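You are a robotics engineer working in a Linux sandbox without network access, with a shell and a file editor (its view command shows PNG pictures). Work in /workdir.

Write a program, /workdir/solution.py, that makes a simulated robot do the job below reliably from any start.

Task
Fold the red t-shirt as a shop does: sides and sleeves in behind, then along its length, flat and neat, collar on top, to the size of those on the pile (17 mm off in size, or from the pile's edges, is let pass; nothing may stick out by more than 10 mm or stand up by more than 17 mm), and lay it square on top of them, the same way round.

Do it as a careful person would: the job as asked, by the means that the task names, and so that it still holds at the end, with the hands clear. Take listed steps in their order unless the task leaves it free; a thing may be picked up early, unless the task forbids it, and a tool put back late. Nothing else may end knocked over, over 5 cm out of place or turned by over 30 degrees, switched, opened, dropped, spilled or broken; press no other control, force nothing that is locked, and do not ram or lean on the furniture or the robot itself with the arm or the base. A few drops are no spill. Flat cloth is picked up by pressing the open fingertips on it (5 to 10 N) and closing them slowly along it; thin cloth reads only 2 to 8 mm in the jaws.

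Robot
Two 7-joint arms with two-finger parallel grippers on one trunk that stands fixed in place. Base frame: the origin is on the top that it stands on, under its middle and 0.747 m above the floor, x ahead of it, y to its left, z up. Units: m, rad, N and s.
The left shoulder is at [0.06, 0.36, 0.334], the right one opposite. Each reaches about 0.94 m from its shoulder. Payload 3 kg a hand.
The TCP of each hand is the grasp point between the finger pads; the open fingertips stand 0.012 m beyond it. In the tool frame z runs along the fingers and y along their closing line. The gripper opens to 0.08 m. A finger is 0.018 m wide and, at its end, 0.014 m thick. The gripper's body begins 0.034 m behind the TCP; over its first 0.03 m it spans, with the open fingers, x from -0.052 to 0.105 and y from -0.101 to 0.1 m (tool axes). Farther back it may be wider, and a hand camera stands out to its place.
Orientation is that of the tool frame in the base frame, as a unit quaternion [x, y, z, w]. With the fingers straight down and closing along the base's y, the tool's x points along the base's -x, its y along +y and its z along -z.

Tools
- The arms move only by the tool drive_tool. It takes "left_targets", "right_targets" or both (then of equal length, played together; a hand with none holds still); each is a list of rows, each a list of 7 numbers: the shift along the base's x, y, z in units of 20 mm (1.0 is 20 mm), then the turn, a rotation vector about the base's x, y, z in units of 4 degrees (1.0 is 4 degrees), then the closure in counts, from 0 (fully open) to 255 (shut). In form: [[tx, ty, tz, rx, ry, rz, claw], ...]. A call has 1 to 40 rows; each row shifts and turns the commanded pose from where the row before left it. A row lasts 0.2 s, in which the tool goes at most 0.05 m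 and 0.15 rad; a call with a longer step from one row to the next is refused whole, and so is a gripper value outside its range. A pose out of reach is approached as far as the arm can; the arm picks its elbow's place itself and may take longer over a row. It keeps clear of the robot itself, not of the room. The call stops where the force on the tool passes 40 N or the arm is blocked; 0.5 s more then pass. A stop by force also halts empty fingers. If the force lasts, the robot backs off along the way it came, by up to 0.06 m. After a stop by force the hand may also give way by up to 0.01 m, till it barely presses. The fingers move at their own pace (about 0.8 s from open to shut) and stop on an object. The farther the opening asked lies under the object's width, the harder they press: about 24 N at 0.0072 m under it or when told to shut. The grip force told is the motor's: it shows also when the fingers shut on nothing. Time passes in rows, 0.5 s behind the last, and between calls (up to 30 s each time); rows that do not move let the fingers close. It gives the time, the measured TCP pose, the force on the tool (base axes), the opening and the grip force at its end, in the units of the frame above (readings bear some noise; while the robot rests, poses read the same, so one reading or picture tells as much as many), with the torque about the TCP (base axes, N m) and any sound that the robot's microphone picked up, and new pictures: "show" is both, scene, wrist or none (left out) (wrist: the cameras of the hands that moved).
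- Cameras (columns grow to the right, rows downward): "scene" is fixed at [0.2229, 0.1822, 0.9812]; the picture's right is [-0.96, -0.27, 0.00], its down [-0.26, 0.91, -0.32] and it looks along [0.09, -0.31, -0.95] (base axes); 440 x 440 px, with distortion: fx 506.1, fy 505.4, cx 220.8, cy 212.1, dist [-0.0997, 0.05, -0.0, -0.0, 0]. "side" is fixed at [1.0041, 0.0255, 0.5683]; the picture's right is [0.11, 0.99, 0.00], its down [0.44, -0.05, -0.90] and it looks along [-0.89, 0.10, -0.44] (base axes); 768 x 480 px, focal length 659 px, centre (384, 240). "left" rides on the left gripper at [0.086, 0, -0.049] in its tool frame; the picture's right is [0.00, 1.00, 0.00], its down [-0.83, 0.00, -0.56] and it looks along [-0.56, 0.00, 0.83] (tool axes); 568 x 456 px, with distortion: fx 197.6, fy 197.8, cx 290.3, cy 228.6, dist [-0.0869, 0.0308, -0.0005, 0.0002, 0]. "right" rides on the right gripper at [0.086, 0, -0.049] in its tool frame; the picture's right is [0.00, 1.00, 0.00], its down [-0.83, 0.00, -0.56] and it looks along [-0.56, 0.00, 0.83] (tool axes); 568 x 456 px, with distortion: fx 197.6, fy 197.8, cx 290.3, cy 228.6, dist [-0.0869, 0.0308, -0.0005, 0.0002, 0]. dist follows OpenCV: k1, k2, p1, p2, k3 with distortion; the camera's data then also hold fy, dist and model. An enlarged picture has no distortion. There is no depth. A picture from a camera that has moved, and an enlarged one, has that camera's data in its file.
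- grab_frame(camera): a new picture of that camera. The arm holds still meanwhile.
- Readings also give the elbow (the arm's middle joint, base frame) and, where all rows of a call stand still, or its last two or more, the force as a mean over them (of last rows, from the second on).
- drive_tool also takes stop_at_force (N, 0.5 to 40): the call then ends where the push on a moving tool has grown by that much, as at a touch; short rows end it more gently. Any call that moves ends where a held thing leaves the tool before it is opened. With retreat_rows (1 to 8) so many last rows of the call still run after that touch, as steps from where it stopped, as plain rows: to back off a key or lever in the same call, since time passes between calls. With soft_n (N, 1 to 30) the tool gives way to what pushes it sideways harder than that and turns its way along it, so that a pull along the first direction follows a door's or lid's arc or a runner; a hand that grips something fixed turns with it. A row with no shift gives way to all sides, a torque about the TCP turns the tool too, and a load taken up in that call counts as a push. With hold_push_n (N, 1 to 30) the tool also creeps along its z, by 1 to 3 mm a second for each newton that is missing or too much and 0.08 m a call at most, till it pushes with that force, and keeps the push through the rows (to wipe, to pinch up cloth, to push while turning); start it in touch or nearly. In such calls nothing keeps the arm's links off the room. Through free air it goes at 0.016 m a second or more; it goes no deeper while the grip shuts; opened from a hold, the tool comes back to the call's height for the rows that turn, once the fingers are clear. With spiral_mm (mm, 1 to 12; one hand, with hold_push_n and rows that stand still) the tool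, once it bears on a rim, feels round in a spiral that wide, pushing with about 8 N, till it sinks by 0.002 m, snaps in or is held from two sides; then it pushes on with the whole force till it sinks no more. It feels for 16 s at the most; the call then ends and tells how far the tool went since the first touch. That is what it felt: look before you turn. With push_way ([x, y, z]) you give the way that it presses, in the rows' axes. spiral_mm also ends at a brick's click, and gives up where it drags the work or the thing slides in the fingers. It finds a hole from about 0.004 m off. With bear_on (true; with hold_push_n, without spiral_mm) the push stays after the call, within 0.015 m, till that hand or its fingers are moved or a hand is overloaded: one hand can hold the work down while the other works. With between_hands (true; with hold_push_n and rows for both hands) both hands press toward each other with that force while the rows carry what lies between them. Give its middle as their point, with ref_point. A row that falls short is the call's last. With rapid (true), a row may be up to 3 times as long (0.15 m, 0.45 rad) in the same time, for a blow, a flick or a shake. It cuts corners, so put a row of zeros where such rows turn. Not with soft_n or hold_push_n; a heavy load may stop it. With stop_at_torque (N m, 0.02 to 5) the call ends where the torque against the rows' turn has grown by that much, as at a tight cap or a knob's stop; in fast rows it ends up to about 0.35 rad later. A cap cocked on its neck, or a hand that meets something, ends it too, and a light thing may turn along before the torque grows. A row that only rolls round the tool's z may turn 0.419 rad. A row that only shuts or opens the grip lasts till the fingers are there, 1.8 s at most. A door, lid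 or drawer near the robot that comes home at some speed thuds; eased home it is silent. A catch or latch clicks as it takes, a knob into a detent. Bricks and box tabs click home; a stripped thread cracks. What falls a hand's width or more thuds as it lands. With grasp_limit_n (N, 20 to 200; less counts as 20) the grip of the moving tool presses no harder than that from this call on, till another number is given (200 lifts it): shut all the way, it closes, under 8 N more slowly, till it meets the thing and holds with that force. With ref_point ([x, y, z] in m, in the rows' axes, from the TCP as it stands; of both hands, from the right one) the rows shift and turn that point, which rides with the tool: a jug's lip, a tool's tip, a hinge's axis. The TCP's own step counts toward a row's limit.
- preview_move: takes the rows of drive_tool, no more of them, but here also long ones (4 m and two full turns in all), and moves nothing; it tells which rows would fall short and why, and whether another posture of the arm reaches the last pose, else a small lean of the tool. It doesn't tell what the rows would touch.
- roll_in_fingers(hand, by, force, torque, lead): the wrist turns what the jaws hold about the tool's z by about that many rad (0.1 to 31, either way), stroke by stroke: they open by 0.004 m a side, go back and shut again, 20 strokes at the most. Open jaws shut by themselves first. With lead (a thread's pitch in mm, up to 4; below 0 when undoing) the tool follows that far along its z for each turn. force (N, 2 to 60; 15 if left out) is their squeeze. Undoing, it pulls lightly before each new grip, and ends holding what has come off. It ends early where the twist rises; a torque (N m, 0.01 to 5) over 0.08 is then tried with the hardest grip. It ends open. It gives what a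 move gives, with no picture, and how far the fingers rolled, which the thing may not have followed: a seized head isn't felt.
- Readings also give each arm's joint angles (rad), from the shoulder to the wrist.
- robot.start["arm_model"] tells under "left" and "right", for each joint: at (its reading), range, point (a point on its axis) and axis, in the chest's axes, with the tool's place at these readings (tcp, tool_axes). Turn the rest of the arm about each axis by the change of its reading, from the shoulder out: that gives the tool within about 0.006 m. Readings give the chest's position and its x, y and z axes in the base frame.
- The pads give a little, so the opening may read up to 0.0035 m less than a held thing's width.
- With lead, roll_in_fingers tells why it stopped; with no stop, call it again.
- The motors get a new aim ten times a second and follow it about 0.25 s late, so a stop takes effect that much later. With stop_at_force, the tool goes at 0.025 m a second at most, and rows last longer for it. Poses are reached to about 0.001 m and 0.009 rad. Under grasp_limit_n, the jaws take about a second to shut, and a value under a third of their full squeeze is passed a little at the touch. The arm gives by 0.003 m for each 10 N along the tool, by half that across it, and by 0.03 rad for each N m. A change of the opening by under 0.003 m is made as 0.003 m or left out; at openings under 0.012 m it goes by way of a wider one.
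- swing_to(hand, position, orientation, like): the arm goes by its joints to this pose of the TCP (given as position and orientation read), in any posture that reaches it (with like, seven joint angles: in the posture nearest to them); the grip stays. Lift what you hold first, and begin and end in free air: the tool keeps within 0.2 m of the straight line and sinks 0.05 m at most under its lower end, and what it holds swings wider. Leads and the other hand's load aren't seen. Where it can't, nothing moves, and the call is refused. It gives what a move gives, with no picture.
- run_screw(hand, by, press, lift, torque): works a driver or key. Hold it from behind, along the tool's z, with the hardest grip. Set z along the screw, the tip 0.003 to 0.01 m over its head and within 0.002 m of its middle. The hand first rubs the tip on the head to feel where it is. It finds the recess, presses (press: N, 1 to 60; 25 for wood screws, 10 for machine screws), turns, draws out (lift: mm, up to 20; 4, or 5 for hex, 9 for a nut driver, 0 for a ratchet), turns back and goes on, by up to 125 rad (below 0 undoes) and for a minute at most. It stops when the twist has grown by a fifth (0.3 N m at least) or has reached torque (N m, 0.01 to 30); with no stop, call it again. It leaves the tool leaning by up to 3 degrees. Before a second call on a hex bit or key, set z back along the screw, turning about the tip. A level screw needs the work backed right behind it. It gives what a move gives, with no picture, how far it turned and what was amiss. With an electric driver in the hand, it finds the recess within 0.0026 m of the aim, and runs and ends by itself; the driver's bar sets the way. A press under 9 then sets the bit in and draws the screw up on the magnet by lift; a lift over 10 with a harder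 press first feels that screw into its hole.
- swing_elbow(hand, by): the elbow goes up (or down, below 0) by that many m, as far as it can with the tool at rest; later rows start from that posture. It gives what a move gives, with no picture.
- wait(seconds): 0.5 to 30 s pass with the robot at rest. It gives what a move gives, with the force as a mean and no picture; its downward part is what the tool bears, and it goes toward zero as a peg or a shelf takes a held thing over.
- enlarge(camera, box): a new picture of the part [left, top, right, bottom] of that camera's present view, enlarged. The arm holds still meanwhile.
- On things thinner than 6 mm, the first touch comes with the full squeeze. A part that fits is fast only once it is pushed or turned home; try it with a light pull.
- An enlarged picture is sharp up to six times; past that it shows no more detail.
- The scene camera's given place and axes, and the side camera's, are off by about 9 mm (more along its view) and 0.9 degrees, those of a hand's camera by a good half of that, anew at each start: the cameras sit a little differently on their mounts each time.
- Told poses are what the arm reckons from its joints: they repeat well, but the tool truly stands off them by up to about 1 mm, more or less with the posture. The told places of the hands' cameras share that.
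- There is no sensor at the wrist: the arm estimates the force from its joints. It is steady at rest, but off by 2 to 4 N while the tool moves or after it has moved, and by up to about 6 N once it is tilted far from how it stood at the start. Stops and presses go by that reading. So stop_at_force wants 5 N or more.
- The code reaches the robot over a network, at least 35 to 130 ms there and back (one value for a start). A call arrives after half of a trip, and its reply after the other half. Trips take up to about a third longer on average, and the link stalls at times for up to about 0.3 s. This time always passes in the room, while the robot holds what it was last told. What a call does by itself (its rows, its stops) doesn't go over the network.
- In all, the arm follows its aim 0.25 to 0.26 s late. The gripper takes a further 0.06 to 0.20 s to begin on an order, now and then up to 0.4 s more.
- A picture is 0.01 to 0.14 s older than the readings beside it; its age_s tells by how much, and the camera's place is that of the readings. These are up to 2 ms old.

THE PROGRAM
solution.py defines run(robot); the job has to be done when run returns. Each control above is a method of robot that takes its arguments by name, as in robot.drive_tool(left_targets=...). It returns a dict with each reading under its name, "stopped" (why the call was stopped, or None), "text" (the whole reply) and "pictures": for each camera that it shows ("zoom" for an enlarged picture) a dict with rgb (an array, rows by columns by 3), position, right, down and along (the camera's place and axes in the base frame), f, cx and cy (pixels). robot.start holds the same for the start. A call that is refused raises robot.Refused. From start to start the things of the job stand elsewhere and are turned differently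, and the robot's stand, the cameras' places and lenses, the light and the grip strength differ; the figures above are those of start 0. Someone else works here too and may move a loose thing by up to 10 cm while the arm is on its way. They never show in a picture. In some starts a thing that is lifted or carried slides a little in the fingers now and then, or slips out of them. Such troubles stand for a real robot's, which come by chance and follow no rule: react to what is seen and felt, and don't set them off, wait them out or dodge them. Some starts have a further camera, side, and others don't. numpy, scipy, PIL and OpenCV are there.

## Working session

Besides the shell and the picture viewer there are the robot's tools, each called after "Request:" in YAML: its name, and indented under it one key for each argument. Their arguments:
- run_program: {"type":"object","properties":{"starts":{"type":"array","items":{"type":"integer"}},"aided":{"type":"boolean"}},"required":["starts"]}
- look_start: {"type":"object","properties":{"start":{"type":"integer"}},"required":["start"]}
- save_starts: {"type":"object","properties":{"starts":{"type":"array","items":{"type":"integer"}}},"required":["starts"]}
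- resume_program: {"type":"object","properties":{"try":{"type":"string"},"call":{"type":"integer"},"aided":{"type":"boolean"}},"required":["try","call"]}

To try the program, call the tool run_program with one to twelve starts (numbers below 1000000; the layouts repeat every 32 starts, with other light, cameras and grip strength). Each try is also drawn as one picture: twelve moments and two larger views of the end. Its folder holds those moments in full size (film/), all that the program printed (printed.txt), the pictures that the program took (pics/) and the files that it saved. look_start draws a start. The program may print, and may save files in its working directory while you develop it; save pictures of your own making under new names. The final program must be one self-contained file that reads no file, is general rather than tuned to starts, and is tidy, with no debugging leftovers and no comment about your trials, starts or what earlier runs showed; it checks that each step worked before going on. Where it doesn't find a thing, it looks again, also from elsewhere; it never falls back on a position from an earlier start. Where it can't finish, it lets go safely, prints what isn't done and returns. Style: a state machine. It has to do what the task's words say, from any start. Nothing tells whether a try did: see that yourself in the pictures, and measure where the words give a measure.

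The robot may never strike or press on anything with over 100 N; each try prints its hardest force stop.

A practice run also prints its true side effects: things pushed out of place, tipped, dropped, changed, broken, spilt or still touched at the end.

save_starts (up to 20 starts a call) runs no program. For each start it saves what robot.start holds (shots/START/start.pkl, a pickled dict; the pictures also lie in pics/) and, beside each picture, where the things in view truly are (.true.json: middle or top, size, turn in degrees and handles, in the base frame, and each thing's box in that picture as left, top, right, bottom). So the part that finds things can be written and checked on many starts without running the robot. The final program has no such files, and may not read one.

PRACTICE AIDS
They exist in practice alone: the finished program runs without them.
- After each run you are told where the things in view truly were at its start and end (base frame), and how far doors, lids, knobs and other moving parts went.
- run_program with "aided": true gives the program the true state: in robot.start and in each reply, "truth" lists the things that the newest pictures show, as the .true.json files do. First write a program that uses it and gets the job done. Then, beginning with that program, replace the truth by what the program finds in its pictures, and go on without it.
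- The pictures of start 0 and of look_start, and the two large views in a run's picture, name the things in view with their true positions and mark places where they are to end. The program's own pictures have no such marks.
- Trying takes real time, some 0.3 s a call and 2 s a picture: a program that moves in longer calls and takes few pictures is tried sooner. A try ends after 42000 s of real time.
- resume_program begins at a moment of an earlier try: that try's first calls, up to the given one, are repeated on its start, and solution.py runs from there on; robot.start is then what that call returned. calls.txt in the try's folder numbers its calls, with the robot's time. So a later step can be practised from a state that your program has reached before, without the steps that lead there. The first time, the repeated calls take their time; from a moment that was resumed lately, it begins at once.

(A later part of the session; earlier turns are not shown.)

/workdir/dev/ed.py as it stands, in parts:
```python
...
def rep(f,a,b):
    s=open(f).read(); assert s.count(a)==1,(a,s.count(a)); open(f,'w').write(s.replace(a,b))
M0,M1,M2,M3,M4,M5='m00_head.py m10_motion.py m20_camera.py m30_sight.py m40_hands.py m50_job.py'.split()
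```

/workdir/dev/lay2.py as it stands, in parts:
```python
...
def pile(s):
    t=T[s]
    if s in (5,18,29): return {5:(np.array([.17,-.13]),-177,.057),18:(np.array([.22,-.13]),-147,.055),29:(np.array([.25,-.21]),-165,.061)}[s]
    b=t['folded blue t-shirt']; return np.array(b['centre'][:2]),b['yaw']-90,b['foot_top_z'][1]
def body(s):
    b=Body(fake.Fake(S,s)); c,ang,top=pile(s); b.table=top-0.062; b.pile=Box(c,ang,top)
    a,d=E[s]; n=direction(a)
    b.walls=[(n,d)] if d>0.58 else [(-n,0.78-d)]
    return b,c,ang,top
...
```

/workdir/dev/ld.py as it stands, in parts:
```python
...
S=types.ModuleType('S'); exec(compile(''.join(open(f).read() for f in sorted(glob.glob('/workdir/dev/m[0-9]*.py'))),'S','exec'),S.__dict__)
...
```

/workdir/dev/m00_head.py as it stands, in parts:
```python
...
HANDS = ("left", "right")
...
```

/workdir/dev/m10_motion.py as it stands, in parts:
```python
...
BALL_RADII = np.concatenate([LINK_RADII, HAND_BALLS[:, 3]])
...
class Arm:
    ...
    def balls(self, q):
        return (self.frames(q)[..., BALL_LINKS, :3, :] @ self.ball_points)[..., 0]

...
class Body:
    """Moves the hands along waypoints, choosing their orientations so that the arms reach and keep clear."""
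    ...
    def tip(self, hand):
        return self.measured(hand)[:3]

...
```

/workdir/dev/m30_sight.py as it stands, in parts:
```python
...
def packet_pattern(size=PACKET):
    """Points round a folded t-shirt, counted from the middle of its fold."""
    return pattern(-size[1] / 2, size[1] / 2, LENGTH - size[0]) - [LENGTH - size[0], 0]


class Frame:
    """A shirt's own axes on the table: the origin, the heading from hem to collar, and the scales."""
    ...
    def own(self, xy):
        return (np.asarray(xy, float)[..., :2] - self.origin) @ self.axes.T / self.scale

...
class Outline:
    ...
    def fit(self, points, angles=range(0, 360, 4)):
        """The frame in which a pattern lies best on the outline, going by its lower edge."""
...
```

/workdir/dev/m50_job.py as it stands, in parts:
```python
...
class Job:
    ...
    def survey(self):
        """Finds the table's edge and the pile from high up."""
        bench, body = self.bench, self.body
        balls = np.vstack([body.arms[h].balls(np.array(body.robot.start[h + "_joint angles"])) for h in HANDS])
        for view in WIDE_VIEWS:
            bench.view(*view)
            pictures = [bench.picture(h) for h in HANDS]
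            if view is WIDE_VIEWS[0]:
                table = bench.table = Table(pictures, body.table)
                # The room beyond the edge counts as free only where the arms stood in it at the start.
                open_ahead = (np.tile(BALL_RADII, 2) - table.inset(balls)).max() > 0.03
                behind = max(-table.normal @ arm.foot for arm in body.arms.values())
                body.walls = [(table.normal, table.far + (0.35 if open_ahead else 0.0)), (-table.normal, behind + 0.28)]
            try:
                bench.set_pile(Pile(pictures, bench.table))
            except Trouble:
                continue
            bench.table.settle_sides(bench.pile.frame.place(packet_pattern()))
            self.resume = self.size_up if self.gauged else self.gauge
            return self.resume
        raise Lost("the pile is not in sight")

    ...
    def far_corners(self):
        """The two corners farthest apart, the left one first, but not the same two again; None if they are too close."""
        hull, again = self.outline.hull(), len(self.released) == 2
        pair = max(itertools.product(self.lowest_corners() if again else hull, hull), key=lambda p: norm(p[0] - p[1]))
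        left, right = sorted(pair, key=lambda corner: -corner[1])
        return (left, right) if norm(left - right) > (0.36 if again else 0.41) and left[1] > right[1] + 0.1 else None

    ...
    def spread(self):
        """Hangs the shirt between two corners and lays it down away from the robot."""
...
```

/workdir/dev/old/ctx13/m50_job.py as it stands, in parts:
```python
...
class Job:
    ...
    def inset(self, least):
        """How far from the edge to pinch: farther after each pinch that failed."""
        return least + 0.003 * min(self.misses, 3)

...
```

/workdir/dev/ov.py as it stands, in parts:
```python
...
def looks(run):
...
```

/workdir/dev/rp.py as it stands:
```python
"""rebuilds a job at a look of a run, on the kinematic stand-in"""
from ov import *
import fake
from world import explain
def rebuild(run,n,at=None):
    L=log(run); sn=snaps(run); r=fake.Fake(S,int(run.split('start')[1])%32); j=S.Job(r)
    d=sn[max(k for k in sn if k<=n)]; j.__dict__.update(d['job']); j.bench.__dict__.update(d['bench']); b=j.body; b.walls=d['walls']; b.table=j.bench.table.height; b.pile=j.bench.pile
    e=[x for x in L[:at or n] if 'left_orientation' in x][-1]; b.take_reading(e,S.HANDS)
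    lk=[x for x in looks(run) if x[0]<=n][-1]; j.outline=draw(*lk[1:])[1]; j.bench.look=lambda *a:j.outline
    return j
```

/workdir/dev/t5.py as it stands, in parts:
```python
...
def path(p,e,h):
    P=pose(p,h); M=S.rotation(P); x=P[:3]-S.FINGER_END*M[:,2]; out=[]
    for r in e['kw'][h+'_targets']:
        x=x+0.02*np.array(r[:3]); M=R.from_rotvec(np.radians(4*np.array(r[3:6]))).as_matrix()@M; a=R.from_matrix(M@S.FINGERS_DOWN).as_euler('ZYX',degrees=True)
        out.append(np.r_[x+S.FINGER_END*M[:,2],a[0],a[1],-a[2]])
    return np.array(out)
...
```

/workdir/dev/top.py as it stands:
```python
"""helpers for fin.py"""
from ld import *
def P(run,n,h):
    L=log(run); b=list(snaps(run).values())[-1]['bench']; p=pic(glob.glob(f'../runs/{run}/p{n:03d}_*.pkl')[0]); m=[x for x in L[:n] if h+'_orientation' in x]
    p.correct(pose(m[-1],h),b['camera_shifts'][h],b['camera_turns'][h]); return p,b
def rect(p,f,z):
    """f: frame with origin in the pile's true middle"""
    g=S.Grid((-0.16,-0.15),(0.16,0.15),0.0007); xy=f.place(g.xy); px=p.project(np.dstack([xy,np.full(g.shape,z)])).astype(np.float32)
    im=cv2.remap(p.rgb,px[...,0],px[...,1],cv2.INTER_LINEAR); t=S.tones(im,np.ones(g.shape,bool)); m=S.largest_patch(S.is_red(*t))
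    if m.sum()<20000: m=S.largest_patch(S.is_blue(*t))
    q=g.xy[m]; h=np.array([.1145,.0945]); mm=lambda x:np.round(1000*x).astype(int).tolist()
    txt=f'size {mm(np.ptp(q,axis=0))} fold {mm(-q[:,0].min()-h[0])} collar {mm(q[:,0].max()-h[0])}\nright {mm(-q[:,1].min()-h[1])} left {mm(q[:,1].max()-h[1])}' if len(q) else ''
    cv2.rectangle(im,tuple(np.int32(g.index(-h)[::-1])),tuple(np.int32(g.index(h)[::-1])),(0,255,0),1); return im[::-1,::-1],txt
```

```bash
cd /workdir/dev; cat ed.py; python3 - <<'E'
from ed import *
rep(M5,'''        balls = np.vstack([body.arms[h].balls(np.array(body.robot.start[h + "_joint angles"])) for h in HANDS])
''','')
rep(M5,'''                # The room beyond the edge counts as free only where the arms stood in it at the start.
                open_ahead = (np.tile(BALL_RADII, 2) - table.inset(balls)).max() > 0.03
''','''                # A top that ends right in front of the robot has open room beyond it; a deep one may stand against a wall.
                ahead = table.far + (0.35 if table.far < 0.58 else 0.0)
''')
rep(M5,'(table.normal, table.far + (0.35 if open_ahead else 0.0))','(table.normal, ahead)')
E
grep -n "open_ahead\|0.35" world.py | head; sed -n 286,300p m50_job.py; grep -n "plan\|^#" ../runs/077_start305/notes.txt | cut -c1-200
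```

```text
def sub(f,a,b,new):
    s=open(f).read(); i=s.index(a); j=s.index(b,i) if b else len(s); open(f,'w').write(s[:i]+new+s[j:])
def rep(f,a,b):
    s=open(f).read(); assert s.count(a)==1,(a,s.count(a)); open(f,'w').write(s.replace(a,b))
M0,M1,M2,M3,M4,M5='m00_head.py m10_motion.py m20_camera.py m30_sight.py m40_hands.py m50_job.py'.split()
33:        elif st in('draw_out','turn_round'): W['poly']=S.Frame(e[0],S.heading(e[0]-w[-6].tip[:2])).place([[0.012,0],[-0.2,0.08],[-0.42,0.11],[-0.43,0.02],[-0.45,0.02],[-0.475,-0.06],[-0.35,-0.1]])

    def draw_out(self):
        """Lifts the shirt by one corner and lays it down at full length, which shows the corner opposite."""
        return self.draw(*self.lead_corner())

    def turn_round(self):
        """Draws the shirt out with its sides changed over, so that it comes to lie on its other face next time."""
        own = self.frame.own(self.outline.points)
        return self.draw(self.outline.points[np.argmax(own[:, 1] + 0.1 * own[:, 0])], "right")

    def draw(self, corner, hand):
        bench, level = self.bench, self.bench.table.height
        grip = self.corner_grip(corner, 0.012, 90, 12, 0.032)
        if bench.awkward(hand, grip.place, 0) + bench.crowded(grip.place, 0.01) > 6:
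            return self.gather
1:#0 (m0) survey t 0.0 w 0 open 0.22 top 0.062
2:#3 (m1) gauge t 3.6 w 4 open 0.22 top 0.062
6:#22 (m22) align_cameras t 29.1 w 41 open 0.22 top 0.062
7:#33 (m31) survey t 35.3 w 51 open 0.22 top 0.062
8:#36 (m34) size_up t 37.6 w 54 open 0.22 top 0.062
9:#45 (m43) make_room t 42.7 w 63 open 0.22 top 0.062
10:#45 (m43) inspect t 42.7 w 63 open 0.22 top 0.062
11:#50 (m46) draw_out t 45.7 w 67 open 0.22 top 0.062
12:   plan 0 cost 3.4 r [0.162, -0.055][50, 30]->[0.164, -0.163, 0.017][58, 33, 0]
15:#62 (m62) inspect t 71.9 w 413 open 0.43 top 0.034
16:#67 (m63) spread t 75.1 w 418 open 0.43 top 0.034
17:#67 (m63) draw_out t 75.1 w 429 open 0.43 top 0.034
18:   plan 0 cost 5.0 l [0.376, 0.25][40, 15]->[0.534, 0.311, 0.017][45, 0, -5]
21:#79 (m79) inspect t 116.0 w 838 open 0.41 top 0.032
22:#84 (m80) spread t 119.2 w 842 open 0.41 top 0.032
23:   plan 0 cost 2.8 l [0.533, 0.316][-76, 16]->[0.41, 0.371, 0.017][-57, 15, -2] r [0.215, -0.014][132, 0]->[0.252, -0.064, 0.017][157, -2, -12]
26:#97 (m97) inspect t 152.7 w 1366 open 0.52 top 0.028
27:#102 (m98) gather t 157.3 w 1373 open 0.52 top 0.028
28:   plan 0 cost 0.7 l [0.304, 0.133][-43, 13]->[0.25, 0.062, 0.037][-43, 10, -3]
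31:#119 (m119) inspect t 187.2 w 1931 open 0.18 top 0.094
32:#124 (m120) draw_out t 190.4 w 1954 open 0.18 top 0.094
33:   plan 0 cost 13.0 r [0.334, 0.135][40, -2]->[0.164, -0.163, 0.017][-61, 7, -6]
35:#127 (m126) recover t 197.6 w 1961 open 0.18 top 0.094
36:#129 (m129) inspect t 200.6 w 1963 open 0.18 top 0.094
37:#134 (m130) draw_out t 203.9 w 1970 open 0.18 top 0.094
38:   plan 0 cost 1.5 r [0.333, 0.136][49, -1]->[0.164, -0.163, 0.017][35, 29, 13]
41:#145 (m145) inspect t 228.3 w 2340 open 0.44 top 0.044
42:#150 (m146) spread t 231.5 w 2347 open 0.44 top 0.044
43:#150 (m146) draw_out t 231.5 w 2360 open 0.44 top 0.044
44:   plan 0 cost 6.9 l [0.268, 0.2][-81, 31]->[0.534, 0.311, 0.017][-83, 4, 2]
47:#161 (m161) inspect t 269.3 w 2666 open 0.4 top 0.045
48:#166 (m162) spread t 272.9 w 2672 open 0.4 top 0.045
49:   plan 0 cost 2.4 l [0.53, 0.297][-18, 6]->[0.409, 0.359, 0.017][-19, 2, -5] r [0.33, -0.08][6, 5]->[0.259, -0.054, 0.017][-17, 4, 10]
52:#179 (m179) inspect t 300.6 w 3151 open 0.32 top 0.039
53:#184 (m180) spread t 302.7 w 3156 open 0.32 top 0.039
54:#184 (m180) draw_out t 302.7 w 3167 open 0.32 top 0.039
55:   plan 0 cost 1.1 l [0.231, -0.002][-18, 4]->[0.534, 0.311, 0.017][-17, 4, -2]
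58:#195 (m195) inspect t 338.7 w 3549 open 0.37 top 0.045
59:#200 (m196) spread t 341.9 w 3554 open 0.37 top 0.045
60:   plan 0 cost 2.3 l [0.565, 0.316][-29, 12]->[0.409, 0.359, 0.017][-51, 18, -2] r [0.25, 0.083][107, 1]->[0.259, -0.054, 0.017][139, 1, -9]
63:#210 (m210) inspect t 368.1 w 3978 open 0.49 top 0.034
64:#215 (m211) gather t 372.4 w 3983 open 0.49 top 0.034
65:   plan 0 cost 0.8 l [0.294, 0.165][-40, 16]->[0.25, 0.062, 0.037][-40, 10, -3]
68:#234 (m234) inspect t 404.4 w 4447 open 0.2 top 0.076
```

```bash
cd /workdir/dev; cat > t27.py <<'E'
from rp import *
import time
for n in (63,146,180):
    j=rebuild('077_start305',n); b=j.body
    p0=S.Body.plan
    def plan(self,o,*k):
        for x in o[:12]:
            try: r=p0(self,[x],*k); print('   ok',round(r.cost))
            except S.NoWay as e: print('   ',e,[ (np.round(w[2].tip[:2],2).tolist(),round(w[0].yaw),round(w[3].spin)) for w in x.values()])
        raise KeyError
    S.Body.plan=plan
    print(n,j.far_corners())
    try: j.spread()
    except KeyError: pass
    S.Body.plan=p0
E
python3 t27.py
```

```text
63 NoneTraceback (most recent call last):
  File "/workdir/dev/t27.py", line 13, in <module>
    try: j.spread()
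         ~~~~~~~~^^
  File "S", line 1808, in spread
TypeError: 'NoneType' object is not iterable
```

```bash
cd /workdir/dev; sed -i 's/(63,146,180)/(67,150,184)/' t27.py; python3 t27.py; python3 ov.py 4 077_start305
```

```text
67 (array([0.3835, 0.2595], dtype=float32), array([ 0.166 , -0.1665], dtype=float32))
    not enough reach for the right arm near [ 0.18 -0.15  0.09] [([0.37, 0.25], -38, 18), ([0.18, -0.15], 146, 14)]
    not enough reach for the right arm near [ 0.18 -0.15  0.09] [([0.37, 0.25], -38, 18), ([0.18, -0.15], -34, 14)]
    not enough reach for the right arm near [ 0.18 -0.15  0.09] [([0.37, 0.25], 142, 18), ([0.18, -0.15], 146, 14)]
    not enough reach for the right arm near [ 0.18 -0.15  0.09] [([0.37, 0.25], 142, 18), ([0.18, -0.15], -34, 14)]
    not enough reach for the right arm near [ 0.18 -0.15  0.09] [([0.37, 0.25], -38, 23), ([0.18, -0.15], 146, 19)]
    not enough reach for the right arm near [ 0.18 -0.15  0.09] [([0.37, 0.25], -38, 23), ([0.18, -0.15], -34, 19)]
    not enough reach for the right arm near [ 0.18 -0.15  0.09] [([0.37, 0.25], 142, 23), ([0.18, -0.15], 146, 19)]
    not enough reach for the right arm near [ 0.18 -0.15  0.09] [([0.37, 0.25], 142, 23), ([0.18, -0.15], -34, 19)]
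    not enough reach for the right arm near [ 0.18 -0.15  0.09] [([0.37, 0.25], -38, 18), ([0.18, -0.15], 146, 14)]
    not enough reach for the right arm near [ 0.18 -0.15  0.09] [([0.37, 0.25], -38, 18), ([0.18, -0.15], -34, 14)]
    not enough reach for the right arm near [ 0.18 -0.15  0.09] [([0.37, 0.25], 142, 18), ([0.18, -0.15], 146, 14)]
    not enough reach for the right arm near [ 0.18 -0.15  0.09] [([0.37, 0.25], 142, 18), ([0.18, -0.15], -34, 14)]
150 (array([0.2685, 0.212 ], dtype=float32), array([ 0.1305, -0.202 ], dtype=float32))
    not enough reach for the right arm near [ 0.14 -0.19  0.09] [([0.27, 0.2], -4, -16), ([0.14, -0.19], 151, 9)]
    not enough reach for the right arm near [ 0.14 -0.19  0.09] [([0.27, 0.2], -4, -16), ([0.14, -0.19], -29, 9)]
    not enough aim for the left arm near [0.41 0.33 0.12] [([0.27, 0.2], -184, -16), ([0.14, -0.19], 151, 9)]
    not enough aim for the left arm near [0.41 0.33 0.12] [([0.27, 0.2], -184, -16), ([0.14, -0.19], -29, 9)]
    not enough reach for the right arm near [ 0.14 -0.19  0.09] [([0.27, 0.2], -4, -11), ([0.14, -0.19], 151, 14)]
    not enough reach for the right arm near [ 0.14 -0.19  0.09] [([0.27, 0.2], -4, -11), ([0.14, -0.19], -29, 14)]
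    not enough reach for the right arm near [ 0.14 -0.19  0.09] [([0.27, 0.2], -184, -11), ([0.14, -0.19], 151, 14)]
    not enough reach for the right arm near [ 0.14 -0.19  0.09] [([0.27, 0.2], -184, -11), ([0.14, -0.19], -29, 14)]
    not enough reach for the right arm near [ 0.14 -0.19  0.09] [([0.27, 0.2], -4, -11), ([0.14, -0.19], 151, 14)]
    not enough reach for the right arm near [ 0.14 -0.19  0.09] [([0.27, 0.2], -4, -11), ([0.14, -0.19], -29, 14)]
    not enough reach for the right arm near [ 0.14 -0.19  0.09] [([0.27, 0.2], -184, -11), ([0.14, -0.19], 151, 14)]
    not enough reach for the right arm near [ 0.14 -0.19  0.09] [([0.27, 0.2], -184, -11), ([0.14, -0.19], -29, 14)]
184 (array([0.368, 0.345], dtype=float32), array([ 0.2675, -0.087 ], dtype=float32))
    not enough floor for the left arm near [ 0.37  0.33 -0.  ] [([0.37, 0.33], 20, -40), ([0.27, -0.07], -9, -11)]
    not enough floor for the left arm near [ 0.37  0.33 -0.  ] [([0.37, 0.33], 20, -40), ([0.27, -0.07], 171, -11)]
    not enough floor for the left arm near [ 0.37  0.33 -0.  ] [([0.37, 0.33], -160, -40), ([0.27, -0.07], -9, -11)]
    not enough floor for the left arm near [ 0.37  0.33 -0.  ] [([0.37, 0.33], -160, -40), ([0.27, -0.07], 171, -11)]
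    not enough floor for the left arm near [0.37 0.33 0.03] [([0.37, 0.33], 20, -35), ([0.27, -0.07], -9, -6)]
    not enough floor for the left arm near [0.37 0.33 0.03] [([0.37, 0.33], 20, -35), ([0.27, -0.07], 171, -6)]
    not enough floor for the left arm near [ 0.37  0.33 -0.  ] [([0.37, 0.33], -160, -35), ([0.27, -0.07], -9, -6)]
    not enough floor for the left arm near [ 0.37  0.33 -0.  ] [([0.37, 0.33], -160, -35), ([0.27, -0.07], 171, -6)]
    not enough floor for the left arm near [0.37 0.33 0.03] [([0.37, 0.33], 20, -35), ([0.27, -0.07], -9, -6)]
    not enough floor for the left arm near [0.37 0.33 0.03] [([0.37, 0.33], 20, -35), ([0.27, -0.07], 171, -6)]
    not enough floor for the left arm near [ 0.37  0.33 -0.  ] [([0.37, 0.33], -160, -35), ([0.27, -0.07], -9, -6)]
    not enough floor for the left arm near [ 0.37  0.33 -0.  ] [([0.37, 0.33], -160, -35), ([0.27, -0.07], 171, -6)]
```

View /workdir/v/a.png

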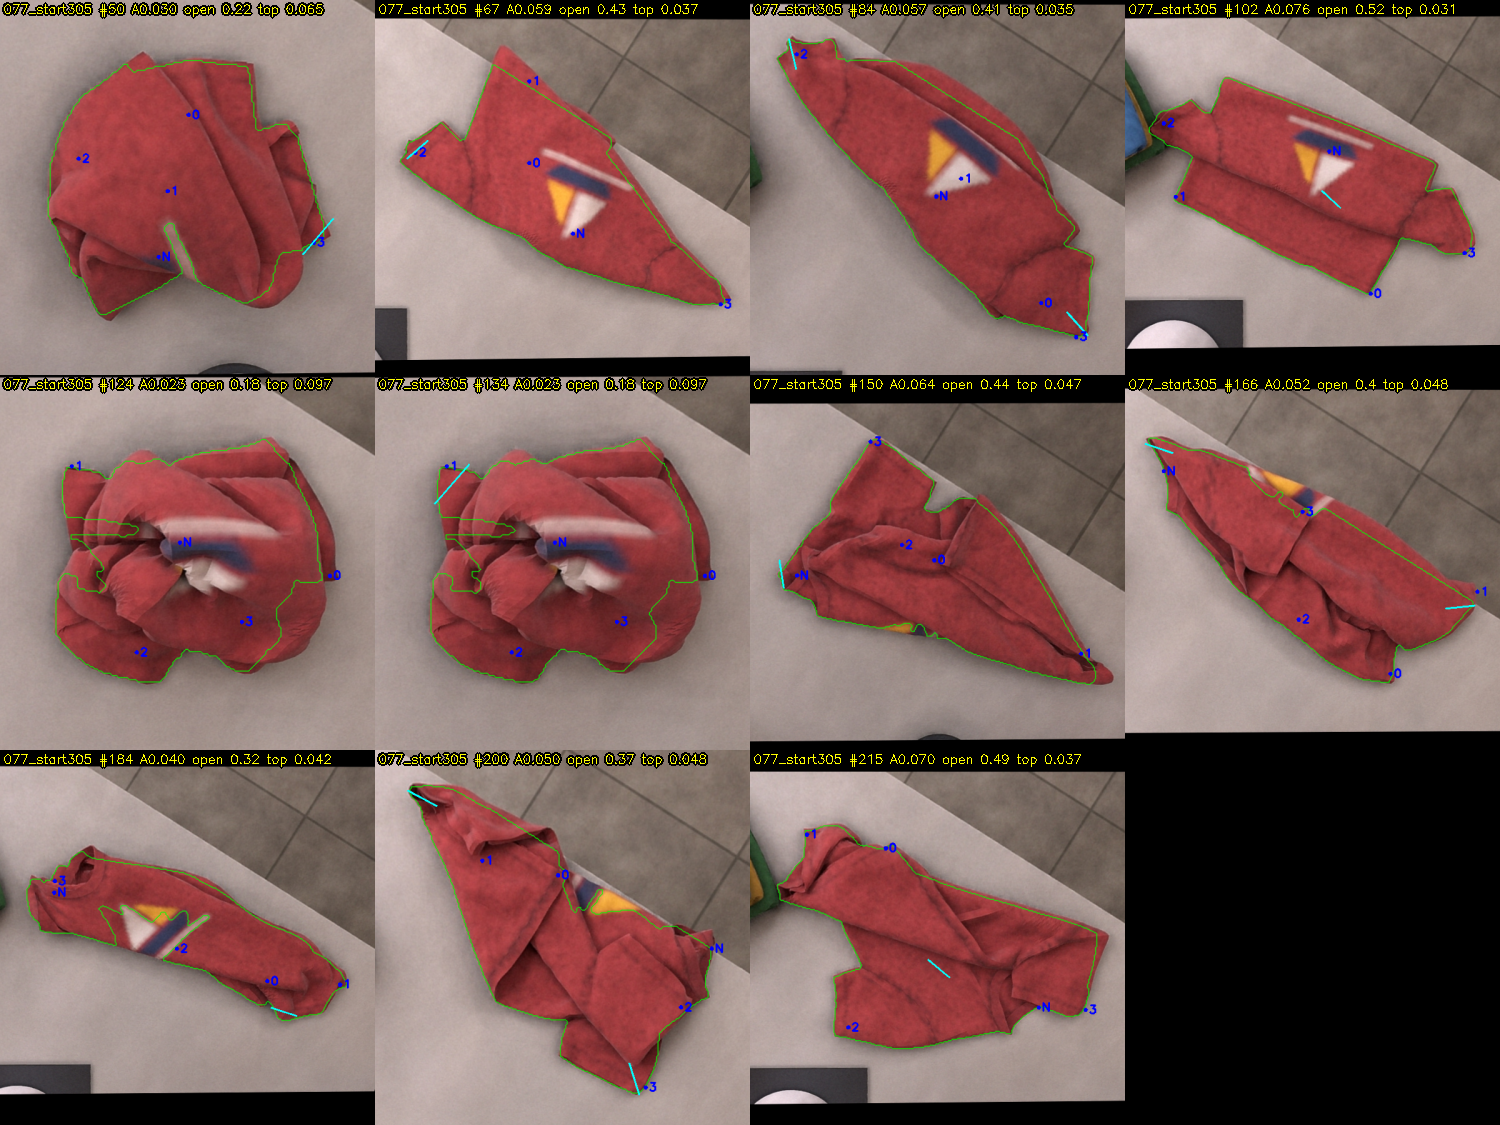

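```bash
cd /workdir/dev; cat world.py; cat lays.py; python3 - <<'E'
import sys; sys.path.insert(0,'/workdir/dev')
from rp import *
for run,n in (('077_start295',250),('077_start295',268)):
    j=rebuild(run,n); o=j.outline; f=o.fit(S.packet_pattern(j.bench.pile.size),j.frame.angle+np.arange(-40,41,4)); f=S.Frame(f.origin,f.angle)
    print(np.ptp(f.own(o.points),axis=0),j.bench.pile.size,o.printed)
E
grep -n "check_packet" ../runs/077_start295/notes.txt
```

```text
"""offline stand-in with scripted cloth: python3 world.py layouts..."""
from ld import *
import fake,time,traceback,math
S.print=lambda *a:None
T0=pickle.load(open('/workdir/dev/truth0.pkl','rb'))
HEAP=np.array([[0.088,-0.086],[0.1,-0.09],[0.105,0.01],[0.085,0.07],[0.005,0.112],[-0.07,0.08],[-0.11,0.02],[-0.1,-0.07],[0.02,-0.09]])
class Ortho:
    def __init__(s,polys):
        s.rgb=np.full((900,1000,3),190,np.uint8); s.size=np.array([1000,900]); s.position=np.array([.3,0,5.])
        for p,c in polys: cv2.fillPoly(s.rgb,[np.int32(s.project(p)*8)],c,cv2.LINE_AA,3)
    def project(s,p): return (np.asarray(p)[...,1::-1]+[1.0,0.5])/0.002
    def unhidden(s,p): return np.ones(p.shape[:-1],bool)
def job(s):
    r=fake.Fake(S,s); j=S.Job(r)
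    P=pickle.load(open(glob.glob(f'/workdir/runs/0*_start{s}/survey.pkl')[0],'rb'))['pictures']
    j.bench.picture=lambda h,data=None:S.Picture(P[h]); j.survey(); j.body.table=j.bench.table.height; j.bench.rest(); return j
def rigid(a,b,p):
    t=S.heading(b[1]-b[0])-S.heading(a[1]-a[0]); return S.Frame(b.mean(0),t).place(p-a.mean(0))
def explain(body,P):
    st={**body.now,**P.first}; paths={h:np.array([[*w.tip,w.yaw,w.pitch,w.roll] for w in v])[None] for h,v in P.ways.items()}; J,left=body.margins(paths,st,8)
    for i in range(len(next(iter(P.ways.values())))):
        print('  ',*[f"{h[0]} {np.round(p[0,i,:3],2).tolist()}{np.round(p[0,i,3:]).astype(int).tolist()}" for h,p in paths.items()],*[f"{h[0]}.{k}{v[0,i].argmin()}={v[0,i].min():.3f}" for (h,k),v in left.items() if v[0,i].min()<dict(reach=.18,aim=-.02,room=.035,gap=.035,floor=.014)[k]])
def play(s,verbose=False):
    j=job(s); b=j.bench; t=T0[s]['red t-shirt']; c=np.array(t['centre'][:2]); out=[]; shots=[]
    W=dict(poly=S.Frame(c,S.heading(np.array(t['own_corners'][3][:2])-c)+44).place(HEAP),state=None)
    if s==4: b.pile.frame=S.Frame(b.pile.frame.place([.22,0]),b.pile.frame.angle-180)
    pl=lambda:b.pile.frame.place(S.packet_pattern()-[(.22-b.pile.size[0])/2,0]); pile=pl()
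    b.picture=lambda h,data=None:Ortho([(pl(),(60,100,150)),(W['poly'],(150,60,50))]+[(W['poly'].mean(0)+0.025*np.array([[1,1],[1,-1],[-1,-1],[-1,1]]),(200,200,200))]*W.get('print',0)); b.enlarged=lambda h,p,_:p
    S.Pile.surface=lambda self,p,lo,hi:np.array([[*self.middle,-0.0045 if lo<0 or j.pats else 0.035]])
    def after(ways):
        st=W['state']; a=np.array([w[2].tip[:2] for w in W['plan'].ways.values()]); e=np.array([w[-3].tip[:2] for w in ways.values()]); w=next(iter(ways.values()))
        if st=='gather': W['poly']=W['poly']+e[0]-a[0]
        elif st in('draw_out','turn_round'): W['poly']=S.Frame(e[0],S.heading(e[0]-w[-6].tip[:2])).place([[0.012,0],[-0.2,0.08],[-0.42,0.11],[-0.43,0.02],[-0.45,0.02],[-0.475,-0.06],[-0.35,-0.1]])
        elif st=='spread':
            f=S.Frame(e.mean(0),S.heading(e[0]-e[1])-90); p=S.pattern(); o=np.mean([v[1].tip[:2] for v in ways.values()],0); p[:,0]=np.minimum(p[:,0],(0.34+S.norm(o-e.mean(0))-0.02)/2); W['poly']=S.Frame(o,f.angle).place(p+[0.02,0])
        elif st=='smooth': W['poly']=j.frame.place(S.pattern())
        elif st in('fold_side','fold_length'):
            n=S.unit((a-e).sum(0)); p=W['poly']+0.011*n; cut=((a+e)/2@n).mean()+0.003; W['poly']=p-np.maximum(p@n-cut,0)[:,None]*n
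            if st=='fold_length':
                W['print']=1
                f=S.Frame(W['poly'].mean(0),S.heading(-n)); o=f.own(W['poly']); W['poly']=f.place(S.pattern(-.0905,.0905,S.LENGTH-.235)-[S.LENGTH-.235-o[:,0].min(),-(o[:,1].min()+o[:,1].max())/2])
        elif st=='slide': W['poly']=rigid(a,e,W['poly']) if len(a)==2 else W['poly']+e[0]-a[0]
        elif st=='carry': W['poly']=pl()
        elif st=='return_pile': W['poly']=W['poly']+e[0]-a[0]
        shots.append((W['poly'].copy(),a,e,st))
    for name in('carry','push'):
        if hasattr(b,name): setattr(b,name,(lambda f:lambda ways,*k:(f(ways,*k),after(ways if isinstance(ways,dict) else ways.ways))[0])(getattr(b,name)))
    press0=b.press
    def press(ways,t): j.bench.robot.floor=next(iter(ways.values())).tip[2]; r=press0(ways,t); j.bench.robot.floor=-0.006; return r
    b.press=press
    plan0=j.body.plan
    def plan(o,*k):
        t=time.process_time()
        try: P=plan0(o,*k)
        except S.NoWay as e: W['state']!='locate_pile' and out.append(f'[{str(e)[11:]}]' if verbose else 'x'); raise
        if len(next(iter(P.ways.values())))>3: W['plan']=P; W['state'] not in('locate_pile','pat') and out.append(f'{P.cost:.0f}'+(f'/{time.process_time()-t:.0f}s' if time.process_time()-t>2 else ''))
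        if os.environ.get('D')==W['state'] and len(next(iter(P.ways.values())))>3: explain(j.body,P)
        return P
    j.body.plan=plan; state=j.size_up
    try:
        for _ in range(int(os.environ.get("N",44))):
            if not state: break
            W['state']=state.__name__
            if not state.__name__.startswith(('inspect','check','make_room','locate','size','finish')): out.append(state.__name__)
            if state.__name__=='slide': out.append(f'({S.wrap(j.goal.angle-j.frame.angle):.0f})')
            if state.__name__==os.environ.get('U'): break
            if state.__name__=='fetch_pile': out.append(str(j.shift.tolist()))
            m=b.pile.middle; state=state()
            if W['state']=='make_room' and j.home is not None: out.append(f'room{np.round(b.pile.middle,2).tolist()}')
    except S.Trouble as e: out.append(f'!!! {e} '+' '.join(f.name for f in traceback.extract_tb(e.__traceback__)[2:]))
    print(s,*out,flush=True)
    im=Ortho([(np.array([b.table.normal*(b.table.far+d)+S.perp(b.table.normal)*w for d,w in((0,1),(0,-1),(1,-1),(1,1))]),(90,90,90)),(pile,(60,100,150))]+[(np.array([[x,y*k] for x,y in((-.1,.26),(.16,.26),(.16,.46),(-.1,.46))]),(30,30,30)) for k in(1,-1)]+[(np.array([0.06*S.direction(a) for a in range(0,360,30)]),(30,30,30))])
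    for i,(p,a,e,st) in enumerate(shots): cv2.polylines(im.rgb,[np.int32(im.project(p))],1,{'g':(0,0,0),'d':(255,255,0),'s':(0,160,0),'l':(255,0,0),'f':(0,0,255)}.get(dict(slide='x',smooth='l').get(st,st[0]),(255,0,255)),2)
    cv2.imwrite(f'/tmp/w/lay{s}.png',im.rgb[200:620,150:850][::-1,::-1,::-1])
if __name__=='__main__':
    for s in map(int,sys.argv[1:]): play(s,os.environ.get('V'))
from ld import *
sheet([(cv2.imread(f'/tmp/w/lay{s}.png')[:,:,::-1],s) for s in sys.argv[1:]],3,500,300)
[0.24526599 0.18021821] [0.22094005 0.18266098] 0.00282825
[0.2487855  0.18134492] [0.22075812 0.18342205] 0.0028215000000000002
62:#242 (m240) check_packet t 341.6 w 3472 open 0.29 top 0.025
66:#263 (m261) check_packet t 394.6 w 3799 open 0.3 top 0.026
67:PRINT check_packet: the folded t-shirt has not got the size of the others, with its front on top
```

```bash
cd /workdir/dev; cat > t28.py <<'E'
"""packet size on the table vs. on the pile"""
from rp import *
import re
for d in sorted(sum((glob.glob(f'/workdir/runs/{r}_start*') for r in sys.argv[1:]),[])):
    run=os.path.basename(d); N=open(d+'/notes.txt').read(); out=[]
    for n in re.findall(r'#(\d+) \(m\d+\) check_packet',N):
        ls=[x for x in looks(run) if x[0]>int(n)]
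        if not ls: continue
        j=rebuild(run,ls[0][0]); o=j.outline; f=o.fit(S.packet_pattern(j.bench.pile.size),j.frame.angle+np.arange(-40,41,4)); f=S.Frame(f.origin,f.angle); own=f.own(o.points)
        sh=[own[np.abs(own[:,1]-y)<0.002,0].max()-own[:,0].min() for y in (-0.072,0.072)]
        out.append(f"{np.round(1000*np.ptp(own,axis=0)).astype(int).tolist()}sh{np.round(1000*np.array(sh)).astype(int).tolist()}")
    e=re.findall(r'pile: (\[\[.*\]\]) mm, standing up: (\d+)',N)
    if out: print(run,*out,'->',e[-1] if e else '', (np.round(1000*j.bench.pile.size)+np.sum(eval(e[-1][0]),axis=1)) if e else '')
E
python3 t28.py 076 077
```

```text
076_start262 [218, 178]sh[214, 203] [222, 177]sh[213, 201] -> ('[[5, 7], [0, 11]]', '10') [231. 193.]
076_start267 [212, 190]sh[179, 209] [243, 188]sh[229, 233] [244, 189]sh[228, 232] -> ('[[-2, 14], [23, 16]]', '24') [233. 223.]
076_start270 [209, 188]sh[199, 173] [245, 183]sh[228, 231] -> ('[[-4, 7], [1, 11]]', '12') [225. 196.]
076_start271 [199, 176]sh[196, 183] [208, 177]sh[203, 194] [216, 177]sh[210, 200] [221, 178]sh[217, 203] -> ('[[7, 10], [-3, 19]]', '19') [237. 199.]
077_start293 [211, 178]sh[206, 188] [219, 179]sh[206, 200] -> ('[[9, 13], [17, 7]]', '10') [243. 208.]
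077_start295 [245, 180]sh[230, 231] [249, 181]sh[237, 235] ->  
077_start299 [242, 191]sh[223, 231] [243, 191]sh[222, 232] -> ('[[-4, 15], [3, 18]]', '11') [232. 205.]
077_start301 [219, 182]sh[211, 185] [224, 178]sh[215, 175] -> ('[[4, 17], [-2, 2]]', '12') [243. 184.]
077_start303 [243, 172]sh[224, 239] [243, 172]sh[225, 238] -> ('[[5, 3], [7, 6]]', '14') [229. 196.]
077_start306 [197, 166]sh[187, 173] [210, 167]sh[195, 185] -> ('[[4, 20], [-5, -2]]', '11') [244. 176.]
077_start309 [224, 180]sh[213, 201] [231, 173]sh[215, 212] [230, 174]sh[215, 212] -> ('[[6, 12], [3, 11]]', '13') [240. 199.]
077_start313 [237, 181]sh[220, 217] [247, 179]sh[231, 227] -> ('[[-1, 14], [1, -2]]', '12') [234. 182.]
077_start315 [230, 184]sh[222, 213] [242, 178]sh[232, 226] [242, 178]sh[232, 226] -> ('[[7, 7], [0, 0]]', '9') [235. 183.]
077_start316 [200, 174]sh[199, 190] -> ('[[-3, 15], [17, -2]]', '10') [232. 197.]
```

```bash
cd /workdir/dev; cat t24.py; python3 t24.py 077; cat t23.py; python3 t23.py 077
```

```text
from ld import *
from top import P
runs=[os.path.basename(d) for a in sys.argv[1:] for d in sorted(glob.glob(f'../runs/{a}*'))]
for run in runs:
    sn=snaps(run); L=log(run); ks=[k for k in sn if sn[k]['state']=='carry']
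    if not ks: continue
    k=ks[0]; f=sn[k]['job']['frame']; b=sn[k]['bench']; pile=b['pile']
    es=[e for e in L[k:k+25] if e['call']=='drive_tool' and all(e['kw'].get(h+'_targets') and e['kw'][h+'_targets'][-1][6]==255 for h in S.HANDS)]
    if not es: continue
    k2=min([q for q in sn if q>k and sn[q]['state'] in('recover','finish','return_pile')]); e=[e for e in L[:k2+3] if e['call']=='enlarge'][-1]; p,_=P(run,e['n'],e['kw']['camera'])
    own=pile.frame.own(S.Outline([p],S.is_red,pile.top+.011,b['table'],S.Grid(pile.middle-.2,pile.middle+.2,.0015)).points)
    out=[]
    for h in S.HANDS:
        rows=np.vstack([e['kw'][h+'_targets'] for e in es[1:]]); p=np.array(es[0][h+'_position']); R=Rotation.from_quat(es[0][h+'_orientation']).as_matrix(); path=[(p+.012*R[:,2],R)]
        for r in rows: p=p+r[:3]*.02; R=Rotation.from_rotvec(np.radians(r[3:6])*4).as_matrix()@R; path.append((p+.012*R[:,2],R))
        i=max(i for i,(p,R) in enumerate(path) if p[2]>pile.top+0.185)
        def d(F,p,R): return f"{np.degrees(np.arcsin(-R[:2,2]@F.axes[1])):4.0f}{np.degrees(np.arcsin(-R[:2,2]@F.axes[0])):4.0f}{(S.heading(R[:2,0])-F.angle)%180-90:4.0f}"
        out.append(d(f,*path[0])+' >'+d(pile.frame,*path[i])+' >'+d(pile.frame,*path[-1])+f' o{es[0][h+"_opening"]*1000:.0f} end{1000*pile.frame.own(pose(es[-1],h))[1]:4.0f}')
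    print(run[:3],run[9:],*[f'{500*(q.min()+q.max()):3.0f}/{1000*np.ptp(q):.0f}' for x in(.03,.17) for q in [own[np.abs(own[:,0]-x)<.006,1]]],'||',' || '.join(out))
077 293  -1/183  -4/206 ||   19  -0  -0 >  23  -7  -0 >  22   2  -1 o11 end  49 ||  -17  -1  -5 >  -7 -39 -13 > -20  -6 -15 o12 end -48
077 299   8/192   7/199 ||  -10  -3 -14 >  -3 -45 -14 >  -9 -12 -14 o10 end -50 ||   22   4 -10 >  27 -16 -10 >  26   5 -11 o9 end  49
077 301   1/174   1/181 ||  -17  -1  -3 > -25  -8  -3 > -18  -9  -3 o19 end -50 ||   17  -0  -0 >   5 -59   2 >  19  -7   2 o17 end  49
077 303   6/168  11/194 ||  -12  -2  -8 > -11 -28  -8 > -11 -14  -7 o10 end -51 ||   21   3  -9 >  19 -42 -13 >  23  -5 -14 o8 end  48
077 306   1/160   2/175 ||   11  -1   3 >  20   6   1 >  21   1   1 o18 end  49 ||  -21   0   2 > -22  -8   6 > -22  -1   7 o20 end -48
077 309  -6/178  10/187 ||   21  -0   1 >  20 -12   1 >  21  -0   1 o11 end  48 ||  -12  -1  -4 > -19   3  -2 > -25   9  -1 o11 end -50
077 313  -1/181  -3/177 ||  -20  -3  -8 > -15 -52  -3 > -14 -12  -1 o9 end -49 ||    5  -1  11 >  19 -23  15 >  22  -6  17 o11 end  48
077 315  -4/181  -6/180 ||  -21  -1  -3 > -16 -48   1 > -19 -12   2 o11 end -50 ||    6  -0   2 >  17  15   6 >  16   4   8 o15 end  48
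077 316   0/176 -12/190 ||  -33  16  27 > -35  -4  29 > -29  11  30 o9 end -47 ||   18  -0   1 >  25 -13  -1 >  30   0  -1 o9 end  47
"""strip, packet (in the frame used for the carry) and result (in the measured pile frame)"""
from ov import *
from top import P
ims=[]; runs=[os.path.basename(d) for a in sys.argv[1:] for d in sorted(glob.glob(f'../runs/{a}*'))]
def view(p,f,z,txt):
    g=S.Grid((-0.03,-0.13),(0.27,0.13),0.001); xy=f.place(g.xy); px=p.project(np.dstack([xy,np.full(g.shape,z)])).astype(np.float32)
    im=cv2.remap(p.rgb,px[...,0],px[...,1],cv2.INTER_LINEAR); cv2.rectangle(im,tuple(np.int32(g.index(np.array([0,-.0915]))[::-1])),tuple(np.int32(g.index(np.array([.22,.0915]))[::-1])),(0,255,0),1); ims.append((im[::-1,::-1],txt))
def prof(own): return ' '.join(f'{1000*q.min():4.0f}{1000*q.max():4.0f}|' for x in(.02,.07,.12,.17) for q in [own[np.abs(own[:,0]-x)<.006,1]] if len(q))+f' x {1000*own[:,0].min():.0f} {1000*own[:,0].max():.0f}'
for run in runs:
    sn=snaps(run); L=log(run); ks=[k for k in sn if sn[k]['state']=='carry']
    if not ks: continue
    k=ks[0]; n,ps,b,T,grips=[x for x in looks(run) if x[0]<=k+4][-1]; o=draw(ps,b,T,grips)[1]; f=sn[k]['job']['frame']; pile=sn[k]['bench']['pile']
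    view(min(ps,key=lambda p:S.norm(p.position[:2]-o.middle)),f,o.height+.007,run)
    k2=min(q for q in sn if q>k and sn[q]['state'] in('recover','finish','return_pile')); e=[e for e in L[:k2+3] if e['call']=='enlarge'][-1]; p,_=P(run,e['n'],e['kw']['camera'])
    view(p,pile.frame,pile.top+.011,''); r=S.Outline([p],S.is_red,pile.top+.011,b['table'],S.Grid(pile.middle-.2,pile.middle+.2,.0015))
    B=[t for e in L[:k2] for t in e.get('truth') or [] if 'blue' in t['name']][-1]; R=[t for e in L[:k2+3] for t in e.get('truth') or [] if 'red' in t['name']][-1]
    print(run[:3],run[9:],'packet',prof(f.own(o.points)),'C',(1000*f.own(T['centre'])).round(),'N',(1000*f.own(T['neck'])).round(),f'turn {S.wrap(pile.frame.angle-f.angle):.0f}')
    print('        result',prof(pile.frame.own(r.points)),'C',(1000*pile.frame.own(R['centre'])).round(),'N',(1000*pile.frame.own(R['neck'])).round(),'blue',(1000*pile.frame.own(B['centre'])).round(),round(S.wrap(B['yaw']+90-pile.frame.angle)),(1000*pile.size).round(),pile.middle.round(2))
sheet(ims,6,260,300)
077 293 packet  -85  88|  -86  89|  -90  85|  -89  81| x -5 214 C [103.  -3.] N [146.  -6.] turn 36
        result  -91  90|  -98  94| -102  98| -107  99| x -9 234 C [99. -3.] N [219.   9.] blue [112.  -1.] 0 [221. 184.] [ 0.44 -0.4 ]
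077 299 packet  -93  93|  -92  94|  -91  87|  -89  70| x -1 242 C [104.   1.] N [226.  18.] turn -63
        result  -89 102|  -86 107|  -88 110|  -92 107| x 4 236 C [110.   9.] N [223.  25.] blue [112.  -0.] -1 [221. 184.] [0.35 0.45]
077 301 packet  -86  87|  -87  88|  -90  87|  -75  83| x -1 224 C [105.  -5.] N [154. -16.] turn 23
        result  -86  87|  -86  90|  -87  95|  -90  91| x -4 239 C [104.  -2.] N [231.  -5.] blue [112.  -2.] -1 [222. 184.] [0.27 0.45]
077 303 packet  -83  84|  -85  83|  -83  78|  -82  70| x 3 246 C [107.   1.] N [230.  17.] turn -98
        result  -78  90|  -79  95|  -85 101|  -86 108| x 0 233 C [105.   8.] N [225.  15.] blue [111.  -0.] -1 [221. 183.] [0.37 0.45]
077 306 packet  -80  79|  -82  83|  -84  82|  -84  81| x -2 207 C [104.  -4.] N [142. -23.] turn 36
        result  -80  79|  -83  82|  -85  86|  -86  90| x -4 240 C [104.  -2.] N [228.  -7.] blue [113.  -1.] -1 [220. 183.] [ 0.49 -0.4 ]
077 309 packet  -86  87|  -86  86|  -86  85|  -85  84| x -2 228 C [103.  -1.] N [212.  -4.] turn 26
        result  -95  82|  -90  86|  -87  97|  -84 103| x -6 234 C [106.   1.] N [216.  17.] blue [113.  -1.] -1 [222. 185.] [ 0.35 -0.42]
077 313 packet  -88  89|  -90  87|  -87  87|  -84  87| x -3 244 C [106.  -2.] N [230.  11.] turn 26
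        result  -91  89|  -90  88|  -90  87|  -92  85| x 1 235 C [102.  -4.] N [224.   7.] blue [111.  -0.] -1 [221. 183.] [0.3  0.39]
077 315 packet  -87  88|  -89  89|  -86  87|  -88  85| x -3 239 C [103.  -1.] N [221.  -4.] turn 24
        result  -96  87|  -95  85|  -96  84|  -96  84| x -2 229 C [99. -5.] N [210.  -7.] blue [113.   1.] -1 [221. 183.] [0.34 0.25]
077 316 packet  -84  85|  -86  87|  -86  87|  -85  86| x 1 201 C [105.  -4.] N [138.  19.] turn 76
        result  -85  88|  -99  86| -106  84| -107  83| x 3 235 C [107. -13.] N [220.   3.] blue [113.   4.] -3 [220. 182.] [0.43 0.43]
```

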